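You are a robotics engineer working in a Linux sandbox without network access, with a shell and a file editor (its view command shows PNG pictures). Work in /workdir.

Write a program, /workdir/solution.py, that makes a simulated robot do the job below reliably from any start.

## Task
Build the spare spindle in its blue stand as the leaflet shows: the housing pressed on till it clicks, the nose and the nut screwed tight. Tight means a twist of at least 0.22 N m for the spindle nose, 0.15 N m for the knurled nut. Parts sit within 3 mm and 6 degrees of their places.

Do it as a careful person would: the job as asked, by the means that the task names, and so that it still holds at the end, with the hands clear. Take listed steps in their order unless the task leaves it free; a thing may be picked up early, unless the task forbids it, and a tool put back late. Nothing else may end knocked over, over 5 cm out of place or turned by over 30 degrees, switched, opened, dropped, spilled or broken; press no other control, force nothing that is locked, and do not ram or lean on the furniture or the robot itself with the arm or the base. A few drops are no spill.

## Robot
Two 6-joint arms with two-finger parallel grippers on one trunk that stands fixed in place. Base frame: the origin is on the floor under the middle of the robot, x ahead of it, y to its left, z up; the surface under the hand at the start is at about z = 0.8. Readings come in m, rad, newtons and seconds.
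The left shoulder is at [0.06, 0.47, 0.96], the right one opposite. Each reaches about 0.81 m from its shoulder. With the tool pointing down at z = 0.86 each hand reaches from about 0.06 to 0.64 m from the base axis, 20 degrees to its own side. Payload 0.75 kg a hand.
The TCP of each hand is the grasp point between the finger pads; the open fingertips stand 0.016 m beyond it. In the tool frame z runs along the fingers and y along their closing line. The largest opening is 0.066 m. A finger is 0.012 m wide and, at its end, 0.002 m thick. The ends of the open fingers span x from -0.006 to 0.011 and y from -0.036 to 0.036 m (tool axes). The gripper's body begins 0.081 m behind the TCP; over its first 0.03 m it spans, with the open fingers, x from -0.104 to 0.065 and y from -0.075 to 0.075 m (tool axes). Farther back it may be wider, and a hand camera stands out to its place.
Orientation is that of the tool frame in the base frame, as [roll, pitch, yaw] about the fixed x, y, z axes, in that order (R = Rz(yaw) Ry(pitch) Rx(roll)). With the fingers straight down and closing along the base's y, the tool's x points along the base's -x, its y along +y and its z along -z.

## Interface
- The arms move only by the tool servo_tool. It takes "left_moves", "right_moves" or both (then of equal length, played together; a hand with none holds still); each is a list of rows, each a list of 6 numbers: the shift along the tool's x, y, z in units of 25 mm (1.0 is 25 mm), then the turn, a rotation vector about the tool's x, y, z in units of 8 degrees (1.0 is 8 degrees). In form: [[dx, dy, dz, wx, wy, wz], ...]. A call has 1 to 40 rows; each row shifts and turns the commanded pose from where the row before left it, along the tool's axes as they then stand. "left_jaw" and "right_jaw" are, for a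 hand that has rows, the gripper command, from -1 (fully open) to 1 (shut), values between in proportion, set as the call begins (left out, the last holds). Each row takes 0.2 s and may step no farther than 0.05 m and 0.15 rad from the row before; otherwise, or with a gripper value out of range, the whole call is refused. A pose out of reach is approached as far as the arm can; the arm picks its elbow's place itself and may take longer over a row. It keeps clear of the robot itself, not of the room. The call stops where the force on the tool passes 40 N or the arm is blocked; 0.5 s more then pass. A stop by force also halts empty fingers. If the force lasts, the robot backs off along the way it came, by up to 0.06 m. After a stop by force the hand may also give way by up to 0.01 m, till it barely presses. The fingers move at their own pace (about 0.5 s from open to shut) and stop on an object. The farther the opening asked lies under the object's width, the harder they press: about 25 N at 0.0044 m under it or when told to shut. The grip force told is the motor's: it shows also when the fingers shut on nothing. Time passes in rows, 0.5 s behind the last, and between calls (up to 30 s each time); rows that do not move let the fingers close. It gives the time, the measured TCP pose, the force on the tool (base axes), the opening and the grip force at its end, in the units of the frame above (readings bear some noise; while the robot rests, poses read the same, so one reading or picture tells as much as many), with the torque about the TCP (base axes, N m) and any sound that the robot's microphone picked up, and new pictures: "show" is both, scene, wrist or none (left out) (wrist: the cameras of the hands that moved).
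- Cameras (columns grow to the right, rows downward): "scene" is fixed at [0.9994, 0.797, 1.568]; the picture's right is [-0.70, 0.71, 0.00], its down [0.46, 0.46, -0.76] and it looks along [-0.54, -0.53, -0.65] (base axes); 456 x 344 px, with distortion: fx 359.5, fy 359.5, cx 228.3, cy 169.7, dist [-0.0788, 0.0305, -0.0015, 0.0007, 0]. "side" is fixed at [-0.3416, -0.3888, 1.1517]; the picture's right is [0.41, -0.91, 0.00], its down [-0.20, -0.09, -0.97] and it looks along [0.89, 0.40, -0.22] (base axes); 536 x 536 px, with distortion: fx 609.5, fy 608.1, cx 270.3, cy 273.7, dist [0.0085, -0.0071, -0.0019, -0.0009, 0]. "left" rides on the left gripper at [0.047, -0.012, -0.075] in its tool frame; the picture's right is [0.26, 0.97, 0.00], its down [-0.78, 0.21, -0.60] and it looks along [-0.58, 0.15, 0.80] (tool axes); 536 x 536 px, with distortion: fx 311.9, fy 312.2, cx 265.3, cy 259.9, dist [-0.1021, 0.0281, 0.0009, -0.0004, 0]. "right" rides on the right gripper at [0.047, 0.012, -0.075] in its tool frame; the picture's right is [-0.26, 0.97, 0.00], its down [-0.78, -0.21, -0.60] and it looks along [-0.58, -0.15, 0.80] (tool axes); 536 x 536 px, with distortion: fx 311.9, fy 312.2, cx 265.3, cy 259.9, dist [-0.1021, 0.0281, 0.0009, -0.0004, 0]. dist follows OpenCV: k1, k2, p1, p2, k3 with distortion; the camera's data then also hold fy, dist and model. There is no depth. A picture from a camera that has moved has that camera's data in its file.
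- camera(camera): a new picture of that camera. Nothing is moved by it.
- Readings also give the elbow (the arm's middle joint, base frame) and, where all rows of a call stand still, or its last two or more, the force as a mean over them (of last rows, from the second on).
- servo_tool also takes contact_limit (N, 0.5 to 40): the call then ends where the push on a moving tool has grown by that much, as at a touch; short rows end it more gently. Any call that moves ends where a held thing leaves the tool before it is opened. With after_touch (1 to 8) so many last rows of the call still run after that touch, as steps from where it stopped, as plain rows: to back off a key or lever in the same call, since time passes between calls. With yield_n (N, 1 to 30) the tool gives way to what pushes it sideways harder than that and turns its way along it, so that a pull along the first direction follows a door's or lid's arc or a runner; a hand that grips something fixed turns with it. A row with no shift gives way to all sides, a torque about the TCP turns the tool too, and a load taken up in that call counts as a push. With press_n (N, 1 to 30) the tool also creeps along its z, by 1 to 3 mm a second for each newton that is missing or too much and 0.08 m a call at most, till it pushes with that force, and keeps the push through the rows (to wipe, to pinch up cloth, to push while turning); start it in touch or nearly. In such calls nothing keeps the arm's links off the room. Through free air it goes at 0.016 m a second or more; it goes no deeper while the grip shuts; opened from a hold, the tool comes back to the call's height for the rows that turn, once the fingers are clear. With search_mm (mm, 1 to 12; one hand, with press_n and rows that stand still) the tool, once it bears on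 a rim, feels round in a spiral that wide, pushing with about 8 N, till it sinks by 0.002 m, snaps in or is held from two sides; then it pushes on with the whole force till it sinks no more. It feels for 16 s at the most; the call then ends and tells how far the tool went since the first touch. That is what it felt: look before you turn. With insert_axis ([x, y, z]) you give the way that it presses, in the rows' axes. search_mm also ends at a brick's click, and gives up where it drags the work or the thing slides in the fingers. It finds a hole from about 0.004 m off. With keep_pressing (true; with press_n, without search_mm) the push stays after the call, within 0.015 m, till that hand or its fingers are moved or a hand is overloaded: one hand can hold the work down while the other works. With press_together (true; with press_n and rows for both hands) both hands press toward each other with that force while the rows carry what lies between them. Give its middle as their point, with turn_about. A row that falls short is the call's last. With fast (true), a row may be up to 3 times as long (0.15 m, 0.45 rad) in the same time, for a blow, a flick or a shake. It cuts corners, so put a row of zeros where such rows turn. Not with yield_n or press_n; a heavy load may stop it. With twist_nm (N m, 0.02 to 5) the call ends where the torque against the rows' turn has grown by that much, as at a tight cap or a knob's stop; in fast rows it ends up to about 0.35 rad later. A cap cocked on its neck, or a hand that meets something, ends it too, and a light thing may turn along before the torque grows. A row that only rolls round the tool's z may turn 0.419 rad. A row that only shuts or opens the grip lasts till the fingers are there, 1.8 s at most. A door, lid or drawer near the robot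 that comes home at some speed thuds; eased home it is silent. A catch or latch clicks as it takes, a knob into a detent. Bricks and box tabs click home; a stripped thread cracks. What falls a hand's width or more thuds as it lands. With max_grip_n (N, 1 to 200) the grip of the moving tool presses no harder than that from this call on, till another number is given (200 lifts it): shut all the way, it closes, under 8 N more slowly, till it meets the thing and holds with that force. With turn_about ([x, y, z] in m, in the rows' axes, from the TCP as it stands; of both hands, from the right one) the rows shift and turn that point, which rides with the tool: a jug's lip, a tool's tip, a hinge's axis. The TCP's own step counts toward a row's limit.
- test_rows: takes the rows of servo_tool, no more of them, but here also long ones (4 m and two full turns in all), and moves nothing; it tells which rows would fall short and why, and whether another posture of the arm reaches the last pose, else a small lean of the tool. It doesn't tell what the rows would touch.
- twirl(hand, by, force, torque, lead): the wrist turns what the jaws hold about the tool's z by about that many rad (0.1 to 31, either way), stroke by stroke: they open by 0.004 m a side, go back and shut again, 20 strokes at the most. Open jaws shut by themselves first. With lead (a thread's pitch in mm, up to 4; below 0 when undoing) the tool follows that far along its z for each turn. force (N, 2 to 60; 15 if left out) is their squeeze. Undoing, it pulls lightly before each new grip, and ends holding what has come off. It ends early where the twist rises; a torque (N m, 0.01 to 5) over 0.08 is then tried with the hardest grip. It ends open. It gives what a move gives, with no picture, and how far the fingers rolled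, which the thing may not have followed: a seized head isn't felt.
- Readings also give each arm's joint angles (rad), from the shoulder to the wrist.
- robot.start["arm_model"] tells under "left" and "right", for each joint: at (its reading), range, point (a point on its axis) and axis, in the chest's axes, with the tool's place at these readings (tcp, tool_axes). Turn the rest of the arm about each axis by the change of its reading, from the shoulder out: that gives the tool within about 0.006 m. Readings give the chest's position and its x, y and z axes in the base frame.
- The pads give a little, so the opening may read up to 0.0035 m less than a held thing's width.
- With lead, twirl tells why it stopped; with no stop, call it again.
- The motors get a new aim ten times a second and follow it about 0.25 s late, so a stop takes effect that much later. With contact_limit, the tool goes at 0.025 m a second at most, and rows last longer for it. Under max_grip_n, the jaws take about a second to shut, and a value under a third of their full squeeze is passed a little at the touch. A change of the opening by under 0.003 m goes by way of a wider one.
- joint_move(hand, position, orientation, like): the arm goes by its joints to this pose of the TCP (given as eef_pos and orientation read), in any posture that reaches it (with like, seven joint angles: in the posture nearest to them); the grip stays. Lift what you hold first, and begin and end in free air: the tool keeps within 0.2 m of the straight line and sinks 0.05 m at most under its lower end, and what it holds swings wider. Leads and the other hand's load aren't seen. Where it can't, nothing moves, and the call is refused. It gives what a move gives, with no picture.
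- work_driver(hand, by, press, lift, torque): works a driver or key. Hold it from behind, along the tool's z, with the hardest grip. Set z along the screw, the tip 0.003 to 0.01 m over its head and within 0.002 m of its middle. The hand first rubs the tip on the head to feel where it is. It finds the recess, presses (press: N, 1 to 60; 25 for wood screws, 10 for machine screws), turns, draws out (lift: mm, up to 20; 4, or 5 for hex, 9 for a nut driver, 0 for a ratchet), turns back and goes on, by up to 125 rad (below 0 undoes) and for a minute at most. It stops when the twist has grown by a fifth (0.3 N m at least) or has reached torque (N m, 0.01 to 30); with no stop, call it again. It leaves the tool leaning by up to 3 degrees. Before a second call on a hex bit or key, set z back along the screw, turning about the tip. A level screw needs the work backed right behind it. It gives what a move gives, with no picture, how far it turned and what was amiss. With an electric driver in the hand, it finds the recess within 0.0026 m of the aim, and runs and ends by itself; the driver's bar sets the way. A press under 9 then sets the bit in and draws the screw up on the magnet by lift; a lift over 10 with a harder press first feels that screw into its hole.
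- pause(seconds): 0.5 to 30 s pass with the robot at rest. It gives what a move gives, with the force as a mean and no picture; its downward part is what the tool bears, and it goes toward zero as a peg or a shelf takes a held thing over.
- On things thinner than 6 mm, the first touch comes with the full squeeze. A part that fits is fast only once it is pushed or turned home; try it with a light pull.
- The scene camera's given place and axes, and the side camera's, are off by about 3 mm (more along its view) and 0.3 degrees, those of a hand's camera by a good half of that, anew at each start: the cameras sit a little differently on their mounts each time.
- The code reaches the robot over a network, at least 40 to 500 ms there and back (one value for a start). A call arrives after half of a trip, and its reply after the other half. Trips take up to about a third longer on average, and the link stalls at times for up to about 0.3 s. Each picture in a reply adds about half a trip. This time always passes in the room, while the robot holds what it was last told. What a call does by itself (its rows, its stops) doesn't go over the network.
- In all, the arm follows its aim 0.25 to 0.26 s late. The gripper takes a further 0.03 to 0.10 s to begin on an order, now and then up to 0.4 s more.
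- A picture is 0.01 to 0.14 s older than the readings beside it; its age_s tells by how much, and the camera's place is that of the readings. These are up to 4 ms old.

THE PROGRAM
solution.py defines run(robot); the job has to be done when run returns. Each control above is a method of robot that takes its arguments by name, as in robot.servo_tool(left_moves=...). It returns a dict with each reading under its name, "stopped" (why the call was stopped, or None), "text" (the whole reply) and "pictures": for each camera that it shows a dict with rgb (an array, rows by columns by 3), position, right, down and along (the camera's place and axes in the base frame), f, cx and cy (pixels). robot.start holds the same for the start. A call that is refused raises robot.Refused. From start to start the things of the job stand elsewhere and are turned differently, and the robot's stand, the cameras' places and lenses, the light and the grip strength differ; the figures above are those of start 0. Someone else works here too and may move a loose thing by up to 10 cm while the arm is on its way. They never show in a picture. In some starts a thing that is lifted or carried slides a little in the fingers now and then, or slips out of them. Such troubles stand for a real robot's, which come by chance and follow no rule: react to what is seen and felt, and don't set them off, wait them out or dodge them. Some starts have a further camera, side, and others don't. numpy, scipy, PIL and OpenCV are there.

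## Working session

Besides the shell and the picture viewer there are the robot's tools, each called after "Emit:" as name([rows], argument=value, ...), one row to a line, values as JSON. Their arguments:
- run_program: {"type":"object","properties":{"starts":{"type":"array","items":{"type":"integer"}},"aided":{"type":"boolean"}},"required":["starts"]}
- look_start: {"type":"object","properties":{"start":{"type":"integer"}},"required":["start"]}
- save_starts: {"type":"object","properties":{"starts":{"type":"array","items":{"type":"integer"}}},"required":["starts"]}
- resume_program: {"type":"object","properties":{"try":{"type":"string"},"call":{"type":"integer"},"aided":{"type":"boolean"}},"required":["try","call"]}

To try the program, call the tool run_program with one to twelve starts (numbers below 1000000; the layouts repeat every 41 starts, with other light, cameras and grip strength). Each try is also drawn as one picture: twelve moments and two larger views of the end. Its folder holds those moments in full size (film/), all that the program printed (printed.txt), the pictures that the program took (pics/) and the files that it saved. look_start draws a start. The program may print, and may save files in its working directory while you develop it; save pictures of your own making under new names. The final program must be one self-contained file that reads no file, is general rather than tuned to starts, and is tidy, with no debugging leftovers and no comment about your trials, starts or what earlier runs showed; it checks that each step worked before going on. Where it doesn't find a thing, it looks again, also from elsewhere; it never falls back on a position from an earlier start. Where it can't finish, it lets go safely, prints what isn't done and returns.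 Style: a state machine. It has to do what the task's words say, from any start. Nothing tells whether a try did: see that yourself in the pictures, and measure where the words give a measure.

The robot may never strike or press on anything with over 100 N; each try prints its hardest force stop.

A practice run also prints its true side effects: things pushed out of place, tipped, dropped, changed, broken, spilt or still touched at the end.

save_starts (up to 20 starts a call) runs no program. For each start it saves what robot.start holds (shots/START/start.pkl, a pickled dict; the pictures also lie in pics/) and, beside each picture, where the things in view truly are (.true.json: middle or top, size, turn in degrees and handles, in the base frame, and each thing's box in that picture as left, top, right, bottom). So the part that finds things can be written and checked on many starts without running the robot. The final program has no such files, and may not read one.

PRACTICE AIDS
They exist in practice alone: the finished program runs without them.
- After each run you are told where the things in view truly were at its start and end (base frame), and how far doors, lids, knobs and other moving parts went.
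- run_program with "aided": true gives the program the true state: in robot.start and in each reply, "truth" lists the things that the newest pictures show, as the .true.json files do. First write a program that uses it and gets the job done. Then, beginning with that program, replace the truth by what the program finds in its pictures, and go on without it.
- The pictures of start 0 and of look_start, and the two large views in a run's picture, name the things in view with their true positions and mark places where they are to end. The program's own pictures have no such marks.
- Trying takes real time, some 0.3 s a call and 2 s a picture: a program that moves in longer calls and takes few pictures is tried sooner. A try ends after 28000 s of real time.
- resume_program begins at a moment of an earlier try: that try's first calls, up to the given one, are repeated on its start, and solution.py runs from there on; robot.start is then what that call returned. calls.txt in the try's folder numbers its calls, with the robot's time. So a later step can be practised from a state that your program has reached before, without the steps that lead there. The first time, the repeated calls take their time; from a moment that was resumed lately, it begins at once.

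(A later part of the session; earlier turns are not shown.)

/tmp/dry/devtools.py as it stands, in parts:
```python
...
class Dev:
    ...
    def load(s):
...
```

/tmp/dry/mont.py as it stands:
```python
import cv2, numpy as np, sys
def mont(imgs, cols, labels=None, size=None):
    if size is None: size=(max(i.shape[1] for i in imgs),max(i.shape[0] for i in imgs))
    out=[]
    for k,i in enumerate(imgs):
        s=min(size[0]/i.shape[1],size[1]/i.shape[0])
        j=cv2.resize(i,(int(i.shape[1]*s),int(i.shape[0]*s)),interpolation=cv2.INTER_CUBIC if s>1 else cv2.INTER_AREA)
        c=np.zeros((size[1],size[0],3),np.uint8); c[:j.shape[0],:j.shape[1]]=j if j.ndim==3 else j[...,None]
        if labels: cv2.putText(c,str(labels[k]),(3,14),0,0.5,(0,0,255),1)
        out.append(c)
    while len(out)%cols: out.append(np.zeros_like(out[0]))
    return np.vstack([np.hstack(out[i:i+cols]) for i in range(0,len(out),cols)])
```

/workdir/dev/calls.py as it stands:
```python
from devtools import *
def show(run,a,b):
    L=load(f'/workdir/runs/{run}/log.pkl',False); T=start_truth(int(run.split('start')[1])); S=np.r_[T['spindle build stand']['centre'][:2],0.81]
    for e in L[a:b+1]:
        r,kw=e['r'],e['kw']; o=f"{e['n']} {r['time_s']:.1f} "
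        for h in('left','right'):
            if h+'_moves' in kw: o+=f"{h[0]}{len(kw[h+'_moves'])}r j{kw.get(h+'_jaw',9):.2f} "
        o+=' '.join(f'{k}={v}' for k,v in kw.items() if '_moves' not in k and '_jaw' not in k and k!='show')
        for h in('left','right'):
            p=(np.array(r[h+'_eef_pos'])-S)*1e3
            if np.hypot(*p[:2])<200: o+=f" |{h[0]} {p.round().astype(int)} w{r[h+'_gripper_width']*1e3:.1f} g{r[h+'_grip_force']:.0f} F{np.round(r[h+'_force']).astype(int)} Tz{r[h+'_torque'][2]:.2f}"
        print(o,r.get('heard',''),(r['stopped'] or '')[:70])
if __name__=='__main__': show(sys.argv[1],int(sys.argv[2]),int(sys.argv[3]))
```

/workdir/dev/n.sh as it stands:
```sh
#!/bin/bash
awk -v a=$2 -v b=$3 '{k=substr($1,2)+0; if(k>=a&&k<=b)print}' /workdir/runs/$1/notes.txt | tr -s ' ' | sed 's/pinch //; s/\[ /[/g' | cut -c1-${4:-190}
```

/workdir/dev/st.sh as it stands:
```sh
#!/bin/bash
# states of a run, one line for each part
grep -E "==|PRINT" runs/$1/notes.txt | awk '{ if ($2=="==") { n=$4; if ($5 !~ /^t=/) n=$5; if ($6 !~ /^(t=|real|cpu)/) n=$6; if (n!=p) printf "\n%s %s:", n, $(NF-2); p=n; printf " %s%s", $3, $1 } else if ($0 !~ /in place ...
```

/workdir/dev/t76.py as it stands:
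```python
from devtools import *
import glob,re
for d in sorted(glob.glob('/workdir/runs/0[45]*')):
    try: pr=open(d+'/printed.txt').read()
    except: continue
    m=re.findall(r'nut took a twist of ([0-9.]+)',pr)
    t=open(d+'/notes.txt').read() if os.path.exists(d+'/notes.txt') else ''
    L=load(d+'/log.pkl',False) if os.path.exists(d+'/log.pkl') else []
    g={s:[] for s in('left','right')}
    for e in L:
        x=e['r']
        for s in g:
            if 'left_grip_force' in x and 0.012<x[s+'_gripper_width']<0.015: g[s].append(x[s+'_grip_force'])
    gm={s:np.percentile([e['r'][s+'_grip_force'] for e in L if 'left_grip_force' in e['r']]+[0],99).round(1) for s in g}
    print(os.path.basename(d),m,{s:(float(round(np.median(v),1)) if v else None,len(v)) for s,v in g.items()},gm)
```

Emit:
run_program(starts=[140,148,156,154,141,145,153,161])

```text
start 140: the program ran to its end; ended at 1867 s after 660 calls; force stops 0; side effects: none; picture: runs/053_start140/film.png
truly, at the start (base frame, m): rear cover middle [0.43, 0.207, 0.823], turned 162.0 degrees; small bearing middle [0.554, 0.152, 0.816], turned -47.0 degrees; rotor middle [0.625, 0.265, 0.89], turned -90.0 degrees; cooling fan middle [0.51, 0.242, 0.815], turned -74.0 degrees; large bearing middle [0.511, -0.188, 0.816], turned 75.0 degrees; dust ring middle [0.415, -0.114, 0.812], turned 24.0 degrees; brass collet middle [0.49, -0.255, 0.809], turned -31.0 degrees; long trimming burr middle [0.635, -0.18, 0.835], turned -90.0 degrees; motor housing middle [0.401, -0.033, 0.843], turned 86.0 degrees; spindle nose middle [0.61, -0.085, 0.828], turned -90.0 degrees; knurled nut middle [0.398, 0.097, 0.811], turned -150.0 degrees; spindle build stand middle [0.545, 0.04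, 0.826], turned -90.0 degrees; spindle kit board middle [0.55, 0.04, 0.82], turned -90.0 degrees
truly, at the end (base frame, m): rear cover middle [0.546, 0.039, 0.848], turned 135.0 degrees; small bearing middle [0.545, 0.039, 0.861], turned -73.0 degrees; rotor middle [0.545, 0.038, 0.917], turned -152.0 degrees; cooling fan middle [0.545, 0.038, 0.932], turned 174.0 degrees; dust ring middle [0.545, 0.038, 0.961], turned -113.0 degrees; brass collet middle [0.546, 0.038, 0.994], turned 142.0 degrees; long trimming burr middle [0.546, 0.038, 1.01], turned -12.0 degrees; motor housing middle [0.545, 0.039, 0.893], turned 135.0 degrees; spindle nose middle [0.545, 0.039, 0.938], turned -70.0 degrees; knurled nut middle [0.545, 0.038, 0.999], turned -123.0 degrees
truly, parts that move: toggle clamp lever turns from 0 (shut) to 62 (open) degrees: -0 at the start, -0 to -0 on the way, -0 at the end; toggle clamp arm turns from -1 (shut) to 100 (open) degrees: 0 at the start, 0 to 0 on the way, 0 at the end
The spindle nose took a twist of 0.29 N m.
SCREW: a hand lost its grip while the knurled nut was turned
SCREW: the hands have no room to turn the knurled nut
SCREW: the hands have no room to turn the knurled nut
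SCREW: the hands have no room to turn the knurled nut
left: 1 sim 1867 real 2259 calls 660

start 148: the program ran to its end; ended at 1624 s after 703 calls; force stops 0; side effects: none; picture: runs/053_start148/film.png
truly, at the start (base frame, m): rear cover middle [0.402, 0.155, 0.823], turned -94.0 degrees; small bearing middle [0.405, 0.277, 0.816], turned -35.0 degrees; rotor middle [0.575, 0.265, 0.89], turned -90.0 degrees; cooling fan middle [0.491, 0.213, 0.815], turned -84.0 degrees; large bearing middle [0.351, 0.236, 0.806], turned -97.0 degrees; dust ring middle [0.346, -0.029, 0.804], turned -160.0 degrees; brass collet middle [0.469, -0.118, 0.819], turned 169.0 degrees; long trimming burr middle [0.585, -0.18, 0.835], turned -90.0 degrees; motor housing middle [0.573, 0.159, 0.847], turned 35.0 degrees; spindle nose middle [0.414, -0.156, 0.828], turned -105.0 degrees; knurled nut middle [0.403, 0.008, 0.821], turned -61.0 degrees; spindle build stand middle [0.495, 0.04, 0.826], turned -90.0 degrees; spindle kit board middle [0.5, 0.04, 0.82], turned -90.0 degrees; spindle leaflet middle [0.485, 0.566, 0.933], turned -86.0 degrees; toggle clamp lever middle [0.729, -0.047, 0.917], turned to -0.0 degrees (shut 0.0, open 62.0)
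truly, at the end (base frame, m): rear cover middle [0.495, 0.04, 0.848], turned -114.0 degrees; small bearing middle [0.495, 0.04, 0.861], turned 155.0 degrees; rotor middle [0.495, 0.04, 0.917], turned -70.0 degrees; cooling fan middle [0.495, 0.04, 0.932], turned -113.0 degrees; large bearing middle [0.495, 0.04, 0.943], turned 140.0 degrees; dust ring middle [0.494, 0.04, 0.96], turned 123.0 degrees; brass collet middle [0.495, 0.04, 0.994], turned -96.0 degrees; long trimming burr middle [0.495, 0.04, 1.01], turned 84.0 degrees; motor housing middle [0.495, 0.04, 0.892], turned 20.0 degrees; spindle nose middle [0.495, 0.04, 0.937], turned -20.0 degrees; knurled nut middle [0.495, 0.04, 0.995], turned -48.0 degrees
truly, parts that move: toggle clamp lever turns from 0 (shut) to 62 (open) degrees: -0 at the start, -0 to -0 on the way, -0 at the end; toggle clamp arm turns from -1 (shut) to 100 (open) degrees: 0 at the start, 0 to 0 on the way, 0 at the end
ALIGN: the motor housing slipped out of the left hand
The spindle nose took a twist of 0.29 N m.
The knurled nut took a twist of 0.15 N m.
left: 0 sim 1624 real 2602 calls 703

start 156: the program ran to its end; ended at 1483 s after 682 calls; force stops 0; side effects: none; picture: runs/053_start156/film.png
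truly, at the start (base frame, m): rear cover middle [0.38, 0.098, 0.823], turned 71.0 degrees; small bearing middle [0.468, -0.003, 0.816], turned -166.0 degrees; rotor middle [0.575, 0.315, 0.89], turned -90.0 degrees; cooling fan middle [0.408, 0.334, 0.815], turned 117.0 degrees; large bearing middle [0.434, -0.098, 0.816], turned -162.0 degrees; dust ring middle [0.552, -0.218, 0.804], turned -142.0 degrees; brass collet middle [0.539, -0.09, 0.819], turned 79.0 degrees; long trimming burr middle [0.585, -0.13, 0.835], turned -90.0 degrees; motor housing middle [0.5, 0.206, 0.847], turned -17.0 degrees; spindle nose middle [0.56, -0.035, 0.828], turned -90.0 degrees; knurled nut middle [0.459, -0.157, 0.821], turned -11.0 degrees; spindle build stand middle [0.495, 0.09, 0.826], turned -90.0 degrees; spindle kit board middle [0.5, 0.09, 0.82], turned -90.0 degrees
truly, at the end (base frame, m): rear cover middle [0.494, 0.089, 0.848], turned 66.0 degrees; small bearing middle [0.494, 0.089, 0.861], turned -156.0 degrees; rotor middle [0.494, 0.089, 0.917], turned -27.0 degrees; cooling fan middle [0.494, 0.089, 0.932], turned 103.0 degrees; large bearing middle [0.494, 0.089, 0.943], turned 156.0 degrees; dust ring middle [0.494, 0.089, 0.96], turned -53.0 degrees; brass collet middle [0.494, 0.089, 0.994], turned -153.0 degrees; long trimming burr middle [0.494, 0.089, 1.01], turned 103.0 degrees; motor housing middle [0.494, 0.089, 0.892], turned -58.0 degrees; spindle nose middle [0.494, 0.089, 0.937], turned -73.0 degrees; knurled nut middle [0.494, 0.089, 0.995], turned 102.0 degrees
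truly, parts that move: toggle clamp lever turns from 0 (shut) to 62 (open) degrees: -0 at the start, -0 to -0 on the way, -0 at the end; toggle clamp arm turns from -1 (shut) to 100 (open) degrees: 0 at the start, 0 to 0 on the way, 0 at the end
ALIGN: the motor housing slipped out of the left hand
The spindle nose took a twist of 0.29 N m.
The knurled nut took a twist of 0.20 N m.
left: 0 sim 1482 real 2184 calls 682

start 154: the program ran to its end; ended at 1656 s after 689 calls; force stops 0; side effects: none; picture: runs/053_start154/film.png
truly, at the start (base frame, m): rear cover middle [0.561, -0.211, 0.823], turned 164.0 degrees; small bearing middle [0.415, 0.076, 0.816], turned 95.0 degrees; rotor middle [0.575, 0.165, 0.89], turned -90.0 degrees; cooling fan middle [0.392, 0.202, 0.815], turned 66.0 degrees; large bearing middle [0.458, 0.124, 0.816], turned 88.0 degrees; dust ring middle [0.371, -0.209, 0.814], turned -10.0 degrees; brass collet middle [0.338, -0.094, 0.809], turned -45.0 degrees; long trimming burr middle [0.585, -0.28, 0.835], turned -90.0 degrees; motor housing middle [0.555, 0.065, 0.847], turned -90.0 degrees; spindle nose middle [0.354, -0.032, 0.824], turned 83.0 degrees; knurled nut middle [0.463, -0.366, 0.812], turned 177.0 degrees; spindle build stand middle [0.495, -0.06, 0.826], turned -90.0 degrees; spindle kit board middle [0.5, -0.06, 0.82], turned -90.0 degrees; toggle clamp lever middle [0.729, -0.147, 0.917], turned to -0.0 degrees (shut 0.0, open 62.0); spindle leaflet middle [0.482, 0.453, 0.933], turned -89.0 degrees
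truly, at the end (base frame, m): rear cover middle [0.495, -0.059, 0.848], turned 174.0 degrees; small bearing middle [0.495, -0.059, 0.861], turned 70.0 degrees; rotor middle [0.495, -0.059, 0.917], turned -3.0 degrees; cooling fan middle [0.495, -0.06, 0.932], turned 84.0 degrees; large bearing middle [0.495, -0.059, 0.943], turned 174.0 degrees; dust ring middle [0.495, -0.059, 0.96], turned -140.0 degrees; brass collet middle [0.495, -0.059, 0.994], turned 11.0 degrees; long trimming burr middle [0.495, -0.059, 1.01], turned 98.0 degrees; motor housing middle [0.495, -0.059, 0.892], turned -127.0 degrees; spindle nose middle [0.495, -0.059, 0.937], turned -35.0 degrees; knurled nut middle [0.495, -0.059, 0.995], turned 100.0 degrees; spindle leaflet middle [0.482, 0.453, 0.933], turned -89.0 degrees
truly, parts that move: toggle clamp lever turns from 0 (shut) to 62 (open) degrees: -0 at the start, -0 to -0 on the way, -0 at the end; toggle clamp arm turns from -1 (shut) to 100 (open) degrees: 0 at the start, 0 to 0 on the way, 0 at the end
The spindle nose took a twist of 0.29 N m.
The knurled nut took a twist of 0.22 N m.
left: 0 sim 1656 real 2411 calls 689

start 141: the program ran to its end; ended at 1480 s after 582 calls; force stops 0; side effects: none; picture: runs/053_start141/film.png
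truly, at the start (base frame, m): rear cover middle [0.306, 0.016, 0.82], turned 99.0 degrees; small bearing middle [0.307, 0.193, 0.813], turned -94.0 degrees; rotor middle [0.525, 0.165, 0.89], turned -90.0 degrees; cooling fan middle [0.338, -0.107, 0.815], turned -50.0 degrees; large bearing middle [0.445, -0.193, 0.816], turned 19.0 degrees; dust ring middle [0.377, -0.336, 0.814], turned 107.0 degrees; brass collet middle [0.36, -0.188, 0.819], turned -25.0 degrees; long trimming burr middle [0.535, -0.28, 0.835], turned -90.0 degrees; motor housing middle [0.484, 0.044, 0.847], turned 73.0 degrees; spindle nose middle [0.529, -0.212, 0.828], turned 104.0 degrees; knurled nut middle [0.429, -0.316, 0.821], turned 115.0 degrees; spindle build stand middle [0.445, -0.06, 0.826], turned -90.0 degrees; spindle kit board middle [0.45, -0.06, 0.82], turned -90.0 degrees; toggle clamp lever middle [0.679, -0.147, 0.917], turned to -0.0 degrees (shut 0.0, open 62.0); spindle leaflet middle [0.415, 0.451, 0.933], turned -91.0 degrees; black router burr middle [0.74, 0.131, 0.85], turned 0.0 degrees
truly, at the end (base frame, m): rear cover middle [0.444, -0.06, 0.848], turned -152.0 degrees; small bearing middle [0.444, -0.06, 0.861], turned 5.0 degrees; rotor middle [0.444, -0.06, 0.917], turned -82.0 degrees; cooling fan middle [0.444, -0.061, 0.932], turned 56.0 degrees; large bearing middle [0.444, -0.06, 0.943], turned 109.0 degrees; dust ring middle [0.444, -0.06, 0.96], turned 152.0 degrees; brass collet middle [0.444, -0.061, 0.994], turned 39.0 degrees; long trimming burr middle [0.444, -0.061, 1.01], turned 24.0 degrees; motor housing middle [0.444, -0.06, 0.892], turned 51.0 degrees; spindle nose middle [0.444, -0.06, 0.937], turned 122.0 degrees; knurled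 nut middle [0.444, -0.06, 0.995], turned -34.0 degrees; spindle leaflet middle [0.415, 0.451, 0.933], turned -91.0 degrees; spindle build stand middle [0.444, -0.06, 0.826], turned -90.0 degrees
truly, parts that move: toggle clamp lever turns from 0 (shut) to 62 (open) degrees: -0 at the start, -0 to -0 on the way, -0 at the end; toggle clamp arm turns from -1 (shut) to 100 (open) degrees: 0 at the start, 0 to 0 on the way, 0 at the end
The spindle nose took a twist of 0.29 N m.
The knurled nut took a twist of 0.17 N m.
left: 0 sim 1480 real 2280 calls 582

start 145: the program ran to its end; ended at 1461 s after 629 calls; force stops 0; side effects: none; picture: runs/053_start145/film.png
truly, at the start (base frame, m): rear cover middle [0.344, 0.09, 0.823], turned 2.0 degrees; small bearing middle [0.43, 0.193, 0.816], turned -69.0 degrees; rotor middle [0.475, 0.215, 0.89], turned -90.0 degrees; cooling fan middle [0.281, 0.298, 0.805], turned 101.0 degrees; large bearing middle [0.28, -0.023, 0.816], turned -74.0 degrees; dust ring middle [0.479, -0.033, 0.814], turned 92.0 degrees; brass collet middle [0.348, -0.227, 0.819], turned -19.0 degrees; long trimming burr middle [0.485, -0.23, 0.835], turned -90.0 degrees; motor housing middle [0.466, 0.119, 0.847], turned -135.0 degrees; spindle nose middle [0.444, -0.31, 0.824], turned -63.0 degrees; knurled nut middle [0.244, -0.142, 0.812], turned -83.0 degrees; spindle build stand middle [0.395, -0.01, 0.826], turned -90.0 degrees; spindle kit board middle [0.4, -0.01, 0.82], turned -90.0 degrees; toggle clamp lever middle [0.629, -0.097, 0.917], turned to -0.0 degrees (shut 0.0, open 62.0); carbon offcut middle [0.715, -0.279, 0.911], turned -90.0 degrees
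truly, at the end (base frame, m): rear cover middle [0.396, -0.01, 0.848], turned -29.0 degrees; small bearing middle [0.396, -0.01, 0.861], turned 154.0 degrees; rotor middle [0.395, -0.01, 0.917], turned 6.0 degrees; cooling fan middle [0.396, -0.01, 0.932], turned 171.0 degrees; large bearing middle [0.396, -0.01, 0.943], turned -71.0 degrees; dust ring middle [0.396, -0.01, 0.96], turned 130.0 degrees; brass collet middle [0.396, -0.01, 0.994], turned -38.0 degrees; long trimming burr middle [0.395, -0.01, 1.01], turned 146.0 degrees; motor housing middle [0.396, -0.01, 0.892], turned -172.0 degrees; spindle nose middle [0.396, -0.01, 0.937], turned 66.0 degrees; knurled nut middle [0.395, -0.01, 0.995], turned -153.0 degrees; spindle leaflet middle [0.425, 0.5, 0.933], turned -90.0 degrees; spindle build stand middle [0.395, -0.01, 0.826], turned -90.0 degrees; spindle kit board middle [0.4, -0.01, 0.82], turned -90.0 degrees
truly, parts that move: toggle clamp lever turns from 0 (shut) to 62 (open) degrees: -0 at the start, -0 to -0 on the way, -0 at the end; toggle clamp arm turns from -1 (shut) to 100 (open) degrees: 0 at the start, 0 to 0 on the way, 0 at the end
The spindle nose took a twist of 0.29 N m.
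The knurled nut took a twist of 0.17 N m.
left: 0 sim 1461 real 2282 calls 629

start 153: the program ran to its end; ended at 1428 s after 631 calls; force stops 0; side effects: none; picture: runs/053_start153/film.png
truly, at the start (base frame, m): rear cover middle [0.283, 0.049, 0.823], turned -95.0 degrees; small bearing middle [0.275, 0.119, 0.816], turned -72.0 degrees; rotor middle [0.475, 0.215, 0.89], turned -90.0 degrees; cooling fan middle [0.297, 0.3, 0.805], turned -178.0 degrees; large bearing middle [0.314, -0.298, 0.813], turned -154.0 degrees; dust ring middle [0.353, -0.158, 0.814], turned 45.0 degrees; brass collet middle [0.333, -0.228, 0.819], turned -159.0 degrees; long trimming burr middle [0.485, -0.23, 0.835], turned -90.0 degrees; motor housing middle [0.419, 0.109, 0.847], turned 3.0 degrees; spindle nose middle [0.464, -0.305, 0.825], turned -49.0 degrees; knurled nut middle [0.445, -0.119, 0.821], turned -32.0 degrees; spindle build stand middle [0.395, -0.01, 0.826], turned -90.0 degrees; spindle kit board middle [0.4, -0.01, 0.82], turned -90.0 degrees; toggle clamp lever middle [0.629, -0.097, 0.917], turned to -0.0 degrees (shut 0.0, open 62.0); carbon offcut middle [0.715, -0.279, 0.911], turned -90.0 degrees; black router burr middle [0.69, 0.181, 0.85], turned 0.0 degrees
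truly, at the end (base frame, m): rear cover middle [0.394, -0.009, 0.848], turned -113.0 degrees; small bearing middle [0.393, -0.009, 0.861], turned -87.0 degrees; rotor middle [0.393, -0.009, 0.917], turned 109.0 degrees; cooling fan middle [0.393, -0.009, 0.932], turned -3.0 degrees; large bearing middle [0.393, -0.009, 0.943], turned -54.0 degrees; dust ring middle [0.394, -0.009, 0.96], turned 18.0 degrees; brass collet middle [0.393, -0.009, 0.994], turned -124.0 degrees; long trimming burr middle [0.393, -0.009, 1.01], turned -138.0 degrees; motor housing middle [0.394, -0.009, 0.892], turned 2.0 degrees; spindle nose middle [0.394, -0.009, 0.937], turned 61.0 degrees; knurled nut middle [0.393, -0.009, 0.995], turned -138.0 degrees; spindle leaflet middle [0.364, 0.548, 0.933], turned -91.0 degrees; spindle build stand middle [0.394, -0.009, 0.826], turned -90.0 degrees
truly, parts that move: toggle clamp lever turns from 0 (shut) to 62 (open) degrees: -0 at the start, -0 to -0 on the way, -0 at the end; toggle clamp arm turns from -1 (shut) to 100 (open) degrees: 0 at the start, 0 to 0 on the way, 0 at the end
The spindle nose took a twist of 0.29 N m.
The knurled nut took a twist of 0.24 N m.
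left: 0 sim 1428 real 2157 calls 631

start 161: the program ran to its end; ended at 1685 s after 661 calls; force stops 0; side effects: none; picture: runs/053_start161/film.png
truly, at the start (base frame, m): rear cover middle [0.276, 0.187, 0.819], turned -95.0 degrees; small bearing middle [0.264, -0.159, 0.813], turned 0.0 degrees; rotor middle [0.475, 0.115, 0.89], turned -90.0 degrees; cooling fan middle [0.253, 0.02, 0.81], turned 123.0 degrees; large bearing middle [0.282, -0.29, 0.816], turned -41.0 degrees; dust ring middle [0.354, -0.345, 0.814], turned 169.0 degrees; brass collet middle [0.244, -0.213, 0.809], turned 40.0 degrees; long trimming burr middle [0.485, -0.33, 0.835], turned -90.0 degrees; motor housing middle [0.437, -0.007, 0.847], turned -149.0 degrees; spindle nose middle [0.431, -0.274, 0.828], turned -139.0 degrees; knurled nut middle [0.377, -0.406, 0.811], turned 147.0 degrees; spindle build stand middle [0.395, -0.11, 0.826], turned -90.0 degrees; spindle kit board middle [0.4, -0.11, 0.82], turned -90.0 degrees; toggle clamp lever middle [0.629, -0.197, 0.917], turned to -0.0 degrees (shut 0.0, open 62.0); carbon offcut middle [0.715, -0.379, 0.911], turned -90.0 degrees; black router burr middle [0.69, 0.081, 0.85], turned 0.0 degrees
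truly, at the end (base frame, m): rear cover middle [0.395, -0.109, 0.848], turned 175.0 degrees; small bearing middle [0.395, -0.11, 0.861], turned -120.0 degrees; rotor middle [0.395, -0.109, 0.917], turned -144.0 degrees; cooling fan middle [0.395, -0.11, 0.932], turned 52.0 degrees; large bearing middle [0.395, -0.109, 0.943], turned 36.0 degrees; dust ring middle [0.395, -0.109, 0.96], turned -144.0 degrees; brass collet middle [0.395, -0.109, 0.994], turned -74.0 degrees; long trimming burr middle [0.395, -0.109, 1.01], turned -41.0 degrees; motor housing middle [0.395, -0.109, 0.892], turned -112.0 degrees; spindle nose middle [0.395, -0.109, 0.937], turned -128.0 degrees; knurled nut middle [0.395, -0.109, 0.995], turned -43.0 degrees; spindle leaflet middle [0.425, 0.4, 0.933], turned -90.0 degrees; spindle build stand middle [0.395, -0.109, 0.826], turned -90.0 degrees; spindle kit board middle [0.4, -0.11, 0.82], turned -90.0 degrees
truly, parts that move: toggle clamp lever turns from 0 (shut) to 62 (open) degrees: -0 at the start, -0 to -0 on the way, -0 at the end; toggle clamp arm turns from -1 (shut) to 100 (open) degrees: 0 at the start, 0 to 0 on the way, 0 at the end
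The spindle nose took a twist of 0.29 N m.
The knurled nut took a twist of 0.22 N m.
left: 0 sim 1685 real 2365 calls 661
```

```bash
cd /workdir; for r in 053_start140 053_start148 053_start156 053_start154; do echo "--- $r"; dev/st.sh $r; done
```

```text
--- 053_start140

cover t=0: WAKE@0 LOCATE@2 SURVEY@2 pgla@41 irc
bearing t=218: pgla@76 irc
rotor t=296: pgla@108 irc
housing t=386: PLAN@132 INSPECT@132 SEARCH@137 PLAN@141 INSPECT@141 pgla@157 irc
fan t=539: pgla@202 irc
bearing t=626: pgla@237 SET_DOWN@237 PLAN@247 INSPECT@247 pgla@264 irc
nose t=782: pgla@301 irc SCREW@329 !! CHECK@392
ring t=1053: PLAN@393 INSPECT@393 pgla@411 irc CLICK@433 CHECK@449
collet t=1271: PLAN@453 INSPECT@453 pgla@469 irc
burr t=1362: pgla@499 INSERT@509 LIFT@519 ALIGN@523 ALIGN@528 irc CLICK@552 CHECK@568
nut t=1616: pgla@584 irc SCREW@615 !! RECOVER@640 CHECK@646 SCREW@649 !! RECOVER@649 CHECK@649 SCREW@652 !! RECOVER@652 CHECK@652 SCREW@655 !! RECOVER@655 CHECK@655 SCREW@658 GIVE_UP@658
--- 053_start148

cover t=0: WAKE@0 LOCATE@2 SURVEY@2 pgla@39 irc
bearing t=183: pgla@72 irc
rotor t=256: pgla@105 irc
housing t=334: pgla@142 !! RECOVER@143 SEARCH@146 PLAN@150 INSPECT@150 pgla@165 irc
fan t=480: pgla@215 irc
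bearing t=553: pgla@251 irc
nose t=626: pgla@287 irc SCREW@316 !! CHECK@370
ring t=857: pgla@383 irc
collet t=936: pgla@418 irc
burr t=1004: pgla@448 irc
nut t=1081: pgla@481 INSERT@491 LIFT@506 ALIGN@513 irc SCREW@548 !! CHECK@680 CLICK@681 CHECK@698
real=2596 t=1611: FINISH@701
--- 053_start156

cover t=0: WAKE@0 LOCATE@2 SURVEY@2 pgla@40 irc
bearing t=175: pgla@74 irc
rotor t=235: pgla@106 irc
housing t=302: pgla@141 !! RECOVER@142 SEARCH@145 pgla@160 irc
fan t=418: pgla@209 irc
bearing t=488: pgla@246 irc
nose t=554: pgla@283 SET_DOWN@283 PLAN@293 INSPECT@293 pgla@309 irc SCREW@336 !! CHECK@384
ring t=812: pgla@400 SET_DOWN@400 PLAN@411 INSPECT@411 pgla@427 irc
collet t=959: PLAN@449 INSPECT@449 pgla@466 irc
burr t=1043: pgla@496 irc
nut t=1121: pgla@532 SET_DOWN@532 PLAN@543 INSPECT@543 pgla@559 irc SCREW@581 !! CHECK@677
real=2169 t=1455: FINISH@678
--- 053_start154

cover t=0: WAKE@0 LOCATE@1 SURVEY@1 pgla@37 irc
bearing t=168: pgla@70 INSERT@80 LIFT@88 ALIGN@91 irc
rotor t=279: pgla@125 irc
housing t=366: pgla@160 SET_DOWN@160 PLAN@170 INSPECT@170 pgla@186 irc
fan t=521: pgla@240 irc
bearing t=600: pgla@276 irc
nose t=677: PLAN@301 INSPECT@301 pgla@317 irc SCREW@345 !! CHECK@401
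ring t=918: pgla@415 irc
collet t=1004: PLAN@440 INSPECT@440 pgla@457 irc
burr t=1090: pgla@488 irc
nut t=1163: PLAN@510 INSPECT@510 pgla@526 SET_DOWN@526 PLAN@536 INSPECT@536 pgla@551 irc SCREW@588 !! CHECK@666 CLICK@667 CHECK@683
real=2404 t=1642: FINISH@687
```

```bash
cd /workdir; n=$(grep "== SCREW knurled" runs/053_start140/notes.txt | head -1 | sed 's/\[\([0-9]*\)\].*/\1/'); dev/n.sh 053_start140 $((n-8)) 700 190
```

```text
[607] lower [3.3 3.6] 204.1 [-2.9 2.2] [4.2 -1.1 13.3] False
[608] lower [-2. 1.7] 186.7 [0.5 -0.1] [-4.6 4.5 1.1] False
[609] lower [-1.7 -0.5] 186.6 [-0.1 0.3] [3.3 -2.7 8.9] False
[610] lower [-3.6 0.9] 179.5 [0.1 -0.2] [0.8 -0.3 1.3] False
[611] #125 insert [-4.3 1.5 178.1] tilt [-2.7 1.4] inhand [-1.5 0.3 -1.9] lean 46 nut:151/0.71 stand:12/0.52 nut:70/0.66 l:0.69,0.3mm r:0.60,0.2mm
[611] == RELEASE knurled nut t=1726 real=2062 cpu=194
[614] == CHECK knurled nut t=1735 real=2071 cpu=194
[615] #126 find_on_spindle<check [-0.5 -0.2 178. ] tilt [-1.2 0.5] stand:23/0.67 nut:130/0.76 stand:12/0.56 nut:97/0.72 l:0.72,0.3mm r:0.60,0.2mm
[615] == SCREW knurled nut t=1736 real=2074 cpu=194
[615] screwing left 46.0 3.120122716014576 -86.87987728398542 [-0.03 1. 0. ]
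[618] #127 look_at_spindle<take<screw housing:12/0.28 r:0.67,1.1mm
[620] #128 look_at_spindle<take<screw housing:11/0.20 r:0.64,0.4mm
[621] hold right open 48.1 [-1.7 1.7 157.8] F [-6.3 -4.6 1.5]
[622] hold right open 48.1 [-1. 8. 172.6] F [-2.2 -2. -1.4]
[623] gap right open 23.2 [-0.9 8.5 173.9] F [-2.7 -3.1 0. ]
[626] gap right open 18.2 [-2.2 4.1 166.4] F [5.3 3.7 -1.8]
[627] hold right open 18.1 [-2.6 0.1 160.5] F [1.8 2.3 4.5]
[628] hold right open 18.4 [-2. 1.2 160.4] F [-6.8 -6.6 6.7]
[630] hold right open 14.0 [-1.7 1.8 160.3] F [-1.6 -1.5 1.1]
[632] #129 look_at_spindle<reach<screw stand:16/0.01 housing:13/0.69 l:0.66,2.8mm
[634] #130 look_at_spindle<reach<screw housing:2/0.85 l:0.65,0.7mm
[635] there left open 41.0 [0. 0.8 186.2] F [-5.3 4.3 -1.3]
[637] regrip left open 23.0 [-3.6 -1.2 180.9] F [-4.7 7.6 -0.8] False
[638] turn left open 22.7 [-0.5 2.6 180.5] F [-7.6 1.4 0.9] -84 0.24 False 0.014 [-1.3 0.8 160.5] False
[640] regrip left open 0.1 [-9. -7.2 172.5] F [-8.3 4.7 -3.7] False
[640] PRINT SCREW: a hand lost its grip while the knurled nut was turned
[640] == RECOVER knurled nut t=1804 real=2196 cpu=199
[646] == CHECK knurled nut t=1817 real=2221 cpu=200
[649] #131 find_on_spindle<check [0.4 -0.5 178.2] tilt [-1.2 -0.4] stand:37/0.64 nut:105/0.71 stand:73/0.67 nut:106/0.70 l:0.70,0.9mm r:0.66,0.6mm
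[649] == SCREW knurled nut t=1832 real=2232 cpu=201
[649] PRINT SCREW: the hands have no room to turn the knurled nut
[649] == RECOVER knurled nut t=1832 real=2233 cpu=201
[649] == CHECK knurled nut t=1832 real=2233 cpu=201
[652] #132 find_on_spindle<check [0.3 -0.5 178. ] tilt [-1. -0.4] stand:42/0.68 nut:107/0.73 stand:66/0.68 nut:108/0.69 l:0.71,0.3mm r:0.65,0.3mm
[652] == SCREW knurled nut t=1838 real=2239 cpu=202
[652] PRINT SCREW: the hands have no room to turn the knurled nut
[652] == RECOVER knurled nut t=1838 real=2240 cpu=203
[652] == CHECK knurled nut t=1838 real=2240 cpu=203
[655] #133 find_on_spindle<check [0.5 -0.7 177.8] tilt [-0.8 -0.5] stand:43/0.69 nut:107/0.73 stand:36/0.67 nut:106/0.71 l:0.71,0.2mm r:0.65,0.2mm
[655] == SCREW knurled nut t=1844 real=2246 cpu=204
[655] PRINT SCREW: the hands have no room to turn the knurled nut
[655] == RECOVER knurled nut t=1844 real=2247 cpu=205
[655] == CHECK knurled nut t=1844 real=2247 cpu=205
[658] #134 find_on_spindle<check [0.2 -0.6 178.1] tilt [-1.1 -0.2] stand:55/0.71 nut:100/0.75 stand:68/0.71 nut:108/0.70 l:0.71,0.1mm r:0.64,0.3mm
[658] == SCREW knurled nut t=1850 real=2252 cpu=206
[658] == GIVE_UP knurled nut t=1850 real=2252 cpu=206
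```

```bash
cd /workdir; dev/n.sh 053_start148 130 166 190; cd dev; python calls.py 053_start148 137 146 | cut -c1-200; echo; cd ..; dev/n.sh 053_start156 130 161 190; cd dev; python calls.py 053_start156 136 145 | cut -c1-200
```

```text
[130] #33 find_on_spindle<check [0.9 -0.5 29.5] tilt [-0.3 0.2] stand:225/0.75 rotor:435/0.76 stand:283/0.79 rotor:356/0.70 l:0.76,0.6mm r:0.72,0.1mm
[130] PRINT The rotor is in place.
[130] == PLAN motor housing t=334 real=436 cpu=71
[130] plan motor housing 1.35 left 42 66
[130] == GRIP motor housing t=334 real=437 cpu=71
[134] #34 take<grip [78.2 119.3 0.4] tilt [-0.1 -0.1] stand:118/0.79 housing:523/0.64 l:0.62,0.6mm
[135] step 37.00000000000001 [0.9 1. -0.8] [0.7 -0.1 1.7]
[136] step 12.0 [0. 0.2 0.4] [0.6 -0.3 2.4]
[137] #35 take<grip [77.9 119.1 0.2] tilt [-0.1 -0. ] stand:105/0.80 housing:744/0.71 l:0.69,0.2mm
[138] step 3.0 [-1. 0.2 -0.6] [-0.1 -1.1 2.7]
[139] step 0.3 [0.5 -0. 0.2] [-4.4 2.5 1.5]
[140] gripped left open 51.1 [78.5 118.6 50.7] F [-4.2 2.8 1.9]
[140] == LIFT motor housing t=360 real=455 cpu=73
[142] #36 lift [73.8 118.5 32.9] tilt [0.8 -0.1] inhand [0.7 0.1 0.2] lean 41 stand:154/0.80 housing:741/0.73 l:0.71,0.2mm
[142] == ALIGN motor housing t=364 real=461 cpu=74
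[143] PRINT ALIGN: the motor housing slipped out of the left hand
[143] == RECOVER motor housing t=369 real=466 cpu=74
[146] == SEARCH motor housing t=374 real=468 cpu=74
[148] #37 sight<look_around<search stand:200/0.81 l:0.73,0.7mm
[150] #38 sight<look_around<search stand:258/0.78 l:0.76,0.9mm
[150] holder motor housing 0.5
[150] spotted motor housing 1.48 [69.4 101.2 37.5] [-0. 0. 1.]
[150] == PLAN motor housing t=383 real=477 cpu=76
[150] == INSPECT motor housing t=383 real=477 cpu=76
[152] #39 sight<look_around<inspect stand:185/0.77 l:0.66,0.5mm
[154] #40 sight<look_around<inspect stand:110/0.74 l:0.63,0.8mm
[154] holder motor housing 0.5
[154] spotted motor housing 1.07 [72.3 100.7 37.1] [-0. -0. 1.]
[154] == PLAN motor housing t=393 real=486 cpu=79
[154] plan motor housing 1.34 left 42 66
[154] == GRIP motor housing t=393 real=487 cpu=79
[157] #41 take<grip [69.7 101.4 0.2] tilt [-0.5 -0.3] stand:112/0.76 housing:516/0.63 l:0.62,0.2mm
[158] step 37.00000000000001 [0.4 0.7 0.3] [1.7 -1.1 0.5]
[159] step 12.0 [-0.7 -1. 1.3] [0.8 -0.8 1.9]
[160] #42 take<grip [69.1 101.2 0.1] tilt [-0.2 -0. ] stand:147/0.79 housing:740/0.72 l:0.70,0.3mm
[161] step 3.0 [-0.5 0.4 -0.1] [0.5 -0.6 2. ]
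[162] step 0.3 [-0.1 0.1 -0.7] [0.6 -0.6 1.7]
[163] gripped left open 51.6 [68.9 101.2 49.3] F [-1. -0.3 4.4]
[163] == LIFT motor housing t=412 real=500 cpu=81
[165] #43 lift [65.4 103.2 32.8] tilt [0.7 -0.6] inhand [-0.7 0.1 -0.3] lean 42 stand:172/0.80 housing:757/0.72 l:0.71,0.4mm
[165] == ALIGN motor housing t=417 real=508 cpu=81
137 355.4 l1r j-1.00  |l [ 74 122  76] w66.3 g0 F[1 1 1] Tz-0.10  
138 356.9 l2r j-1.00  |l [ 72 123  66] w66.3 g0 F[ 0 -1  3] Tz-0.10  
139 358.0 l2r j-1.00  |l [ 73 123  64] w66.3 g0 F[-4  2  2] Tz0.06  
140 359.5 l3r j1.00 max_grip_n=200 |l [ 73 122  64] w51.1 g34 F[-4  3  2] Tz0.08  
141 363.3 l15r j1.00  |l [ 70 122  96] w51.1 g33 F[ 0  0 -8] Tz0.06  
142 364.2 l1r j1.00  |l [ 70 122  97] w51.1 g33 F[ 1 -1 -7] Tz0.04  
143 369.3 l21r j1.00  |l [ 20  54 271] w0.2 g26 F[ 1 -1  2] Tz-0.05 thud stopped in row 18 (left hand): the held thing left the tool; the comma
144 370.2 l1r j1.00  |l [ 20  54 271] w0.2 g26 F[1 0 1] Tz-0.03  
145 371.7 l3r j0.57 max_grip_n=200 |l [ 20  54 271] w14.0 g0 F[0 0 1] Tz-0.01  
146 374.0 l7r j0.57  |l [  3  79 295] w14.0 g0 F[ 5 -4  2] Tz0.02  

[133] #34 take<grip [4.8 116.3 0. ] tilt [-0.3 -0. ] stand:120/0.72 housing:508/0.72 l:0.71,1.2mm
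[134] step 37.00000000000001 [0.2 -1.1 -0.6] [0.9 -1.8 1.7]
[135] step 12.0 [-0.6 0.6 -0.3] [0.9 0.6 1.5]
[136] #35 take<grip [4.8 116. 0. ] tilt [-0.2 -0. ] stand:113/0.78 housing:823/0.72 l:0.72,0.3mm
[137] step 3.0 [1. 0.3 1.1] [1.1 -1.2 2.3]
[138] step 0.3 [0.7 1.1 -0.6] [0.3 -0.6 2. ]
[139] gripped left open 51.2 [4.8 116.4 49.6] F [0.2 0. 5.4]
[139] == LIFT motor housing t=324 real=422 cpu=69
[141] #36 lift [0.8 117.9 34.7] tilt [0.1 -0.4] inhand [-0.4 0.1 -0.7] lean 34 stand:170/0.78 housing:720/0.74 l:0.74,0.4mm
[141] == ALIGN motor housing t=328 real=428 cpu=69
[142] PRINT ALIGN: the motor housing slipped out of the left hand
[142] == RECOVER motor housing t=332 real=431 cpu=70
[145] == SEARCH motor housing t=335 real=433 cpu=70
[147] #37 sight<look_around<search stand:111/0.83 l:0.77,0.6mm
[149] #38 sight<look_around<search stand:226/0.77 l:0.72,0.8mm
[149] holder motor housing 0.5
[149] spotted motor housing 1.71 [5.4 124.2 37.7] [0. 0. 1.]
[149] == PLAN motor housing t=344 real=443 cpu=72
[149] plan motor housing 0.63 left 35 66
[149] == GRIP motor housing t=344 real=445 cpu=73
[152] #39 take<grip [5.3 124.5 -0. ] tilt [-0.4 -0.2] stand:117/0.73 housing:555/0.69 l:0.70,1.0mm
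[153] step 37.00000000000001 [-0.4 -0.1 1.1] [1.3 -0.8 2. ]
[154] step 12.0 [-1.1 -0.3 1.1] [1.5 -0.2 1.3]
[155] #40 take<grip [5.2 123.9 0. ] tilt [-0.2 -0. ] stand:109/0.78 housing:818/0.72 l:0.72,0.3mm
[156] step 3.0 [0.2 -0.6 -0.3] [1.1 -0.6 1.6]
[157] step 0.3 [0.9 0.8 -0.7] [0.7 -1.4 2.3]
[158] gripped left open 51.3 [5.9 124.6 49.3] F [0.3 -1.2 3.8]
[158] == LIFT motor housing t=360 real=458 cpu=74
[160] #41 lift [3.6 128.6 38.2] tilt [0.6 -0.4] inhand [0.3 0.1 -1. ] lean 35 stand:147/0.77 housing:718/0.77 l:0.75,0.3mm
[160] == ALIGN motor housing t=364 real=464 cpu=75
136 320.1 l1r j-1.00  |l [  3 116  75] w66.1 g0 F[ 1 -1  2] Tz0.07  
137 321.5 l2r j-1.00  |l [  2 116  69] w66.1 g0 F[ 1 -1  2] Tz0.03  
138 322.3 l1r j-1.00  |l [  1 117  64] w66.1 g0 F[ 0 -1  2] Tz0.04  
139 323.7 l3r j1.00 max_grip_n=200 |l [  0 116  64] w51.2 g28 F[0 0 5] Tz-0.02  
140 327.6 l16r j1.00  |l [ -3 118  98] w51.2 g28 F[ 0  0 -7] Tz-0.06  
141 328.3 l1r j1.00  |l [ -3 117  99] w51.2 g28 F[ 0  1 -8] Tz-0.04  
142 331.5 l23r j1.00  |l [ -1 117 203] w0.1 g15 F[ 1 -1  2] Tz0.08  stopped in row 10 (left hand): the held thing left the tool; the comma
143 332.3 l1r j1.00  |l [ -1 116 202] w0.1 g15 F[-3  2  0] Tz-0.01  
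144 333.7 l3r j0.57 max_grip_n=200 |l [ -1 116 202] w13.9 g0 F[-2  2  1] Tz0.00  
145 335.4 l5r j0.57  |l [-29 122 225] w13.9 g0 F[ 1  0 -2] Tz-0.02  
```

```bash
cd /workdir/dev; python t76.py 2>/dev/null | grep "^05[3]" | sed 's/np.float64//g'; cat > t78.py <<'E'
from devtools import *
run,a,b,side=sys.argv[1],int(sys.argv[2]),int(sys.argv[3]),sys.argv[4]
L=load(f'/workdir/runs/{run}/log.pkl',False)
for e in L[a:b+1]:
    r=e['r']; print(e['n'],r['time_s'],len(e['kw'].get(side+'_moves',[])),np.round(r[side+'_eef_pos'],3),np.round(r[side+'_joint angles'],2),'w',r[side+'_gripper_width'],'g',r[side+'_grip_force'],'F',r[side+'_force'],r.get('heard'),r['stopped'])
E
python t78.py 053_start148 137 146 left; python t78.py 053_start156 136 145 left
```

```text
053_start140 [] {'left': (0.1, 19), 'right': (30.9, 16)} {'left': (31.5), 'right': (31.6)}
053_start141 ['0.17'] {'left': (22.0, 62), 'right': (None, 0)} {'left': (22.6), 'right': (22.5)}
053_start145 ['0.17'] {'left': (23.0, 65), 'right': (None, 0)} {'left': (23.6), 'right': (23.7)}
053_start148 ['0.15'] {'left': (33.0, 129), 'right': (None, 0)} {'left': (33.6), 'right': (33.5)}
053_start153 ['0.24'] {'left': (32.9, 53), 'right': (None, 0)} {'left': (33.6), 'right': (33.5)}
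053_start154 ['0.22'] {'left': (33.0, 65), 'right': (None, 0)} {'left': (33.4), 'right': (33.6)}
053_start156 ['0.20'] {'left': (0.1, 6), 'right': (28.1, 83)} {'left': (28.5), 'right': (28.5)}
053_start161 ['0.22'] {'left': (33.0, 44), 'right': (None, 0)} {'left': (33.5), 'right': (33.5)}
137 355.4 1 [0.57 0.16 0.89] [ 0.46  0.56  0.    1.53  0.65  0.44 -0.96] w 0.0663 g 0.0 F [0.7, 1.4, 0.6] None None
138 356.9 2 [0.57 0.16 0.88] [ 0.46  0.56  0.    1.56  0.69  0.41 -1.01] w 0.0663 g 0.0 F [-0.1, -1.1, 2.7] None None
139 358.0 2 [0.57 0.16 0.87] [ 0.46  0.57  0.    1.55  0.66  0.41 -0.98] w 0.0663 g 0.1 F [-4.4, 2.5, 1.5] None None
140 359.5 3 [0.57 0.16 0.87] [ 0.46  0.57  0.    1.55  0.66  0.41 -0.98] w 0.0511 g 33.5 F [-4.2, 2.8, 1.9] None None
141 363.3 15 [0.56 0.16 0.91] [ 0.46  0.52  0.    1.51  0.53  0.51 -0.84] w 0.0511 g 33.0 F [0.3, 0.2, -7.8] None None
142 364.2 1 [0.56 0.16 0.91] [ 0.46  0.52  0.    1.51  0.53  0.51 -0.84] w 0.0511 g 33.2 F [0.8, -0.6, -7.0] None None
143 369.3 21 [0.52 0.09 1.08] [ 0.64  0.36  0.    1.18  0.21  0.91 -0.38] w 0.0002 g 26.1 F [1.4, -1.4, 1.8] thud stopped in row 18 (left hand): the held thing left the tool; the commanded pose is now the measured one
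144 370.2 1 [0.52 0.09 1.08] [ 0.63  0.36  0.    1.18  0.21  0.91 -0.38] w 0.0002 g 25.8 F [0.7, 0.0, 0.6] None None
145 371.7 3 [0.52 0.09 1.08] [ 0.63  0.36  0.    1.18  0.21  0.91 -0.38] w 0.014 g 0.0 F [-0.5, -0.2, 0.9] None None
146 374.0 7 [0.5  0.12 1.11] [ 0.61  0.26  0.    1.23  0.22  0.96 -0.39] w 0.014 g 0.1 F [5.0, -3.6, 1.8] None None
136 320.1 1 [0.5  0.21 0.89] [ 0.65  0.36  0.    1.82 -0.62  0.48  0.98] w 0.0661 g 0.1 F [1.3, -0.7, 1.5] None None
137 321.5 2 [0.5  0.21 0.88] [ 0.65  0.37  0.    1.84 -0.64  0.46  1.01] w 0.0661 g 0.0 F [1.1, -1.2, 2.3] None None
138 322.3 1 [0.5  0.21 0.87] [ 0.65  0.37  0.    1.84 -0.66  0.45  1.03] w 0.0661 g 0.0 F [0.3, -0.6, 2.0] None None
139 323.7 3 [0.49 0.21 0.87] [ 0.65  0.37  0.    1.85 -0.67  0.45  1.03] w 0.0512 g 28.3 F [0.2, 0.0, 5.4] None None
140 327.6 16 [0.49 0.21 0.91] [ 0.65  0.31  0.    1.8  -0.54  0.56  0.89] w 0.0512 g 27.9 F [-0.2, -0.3, -7.3] None None
141 328.3 1 [0.49 0.21 0.91] [ 0.65  0.31  0.    1.8  -0.54  0.56  0.89] w 0.0512 g 28.1 F [-0.4, 1.2, -7.7] None None
142 331.5 23 [0.49 0.21 1.01] [ 0.65  0.17  0.    1.63 -0.39  0.81  0.7 ] w 0.0001 g 14.8 F [1.2, -0.7, 2.0] None stopped in row 10 (left hand): the held thing left the tool; the commanded pose is now the measured one
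143 332.3 1 [0.49 0.21 1.01] [ 0.65  0.17  0.    1.63 -0.39  0.81  0.7 ] w 0.0001 g 15.0 F [-2.6, 1.8, 0.5] None None
144 333.7 3 [0.49 0.21 1.01] [ 0.65  0.18  0.    1.64 -0.39  0.81  0.7 ] w 0.0139 g 0.1 F [-1.8, 1.5, 0.7] None None
145 335.4 5 [0.47 0.21 1.03] [ 0.68  0.09  0.    1.65 -0.37  0.91  0.68] w 0.0139 g 0.1 F [1.1, 0.3, -1.7] None None
```

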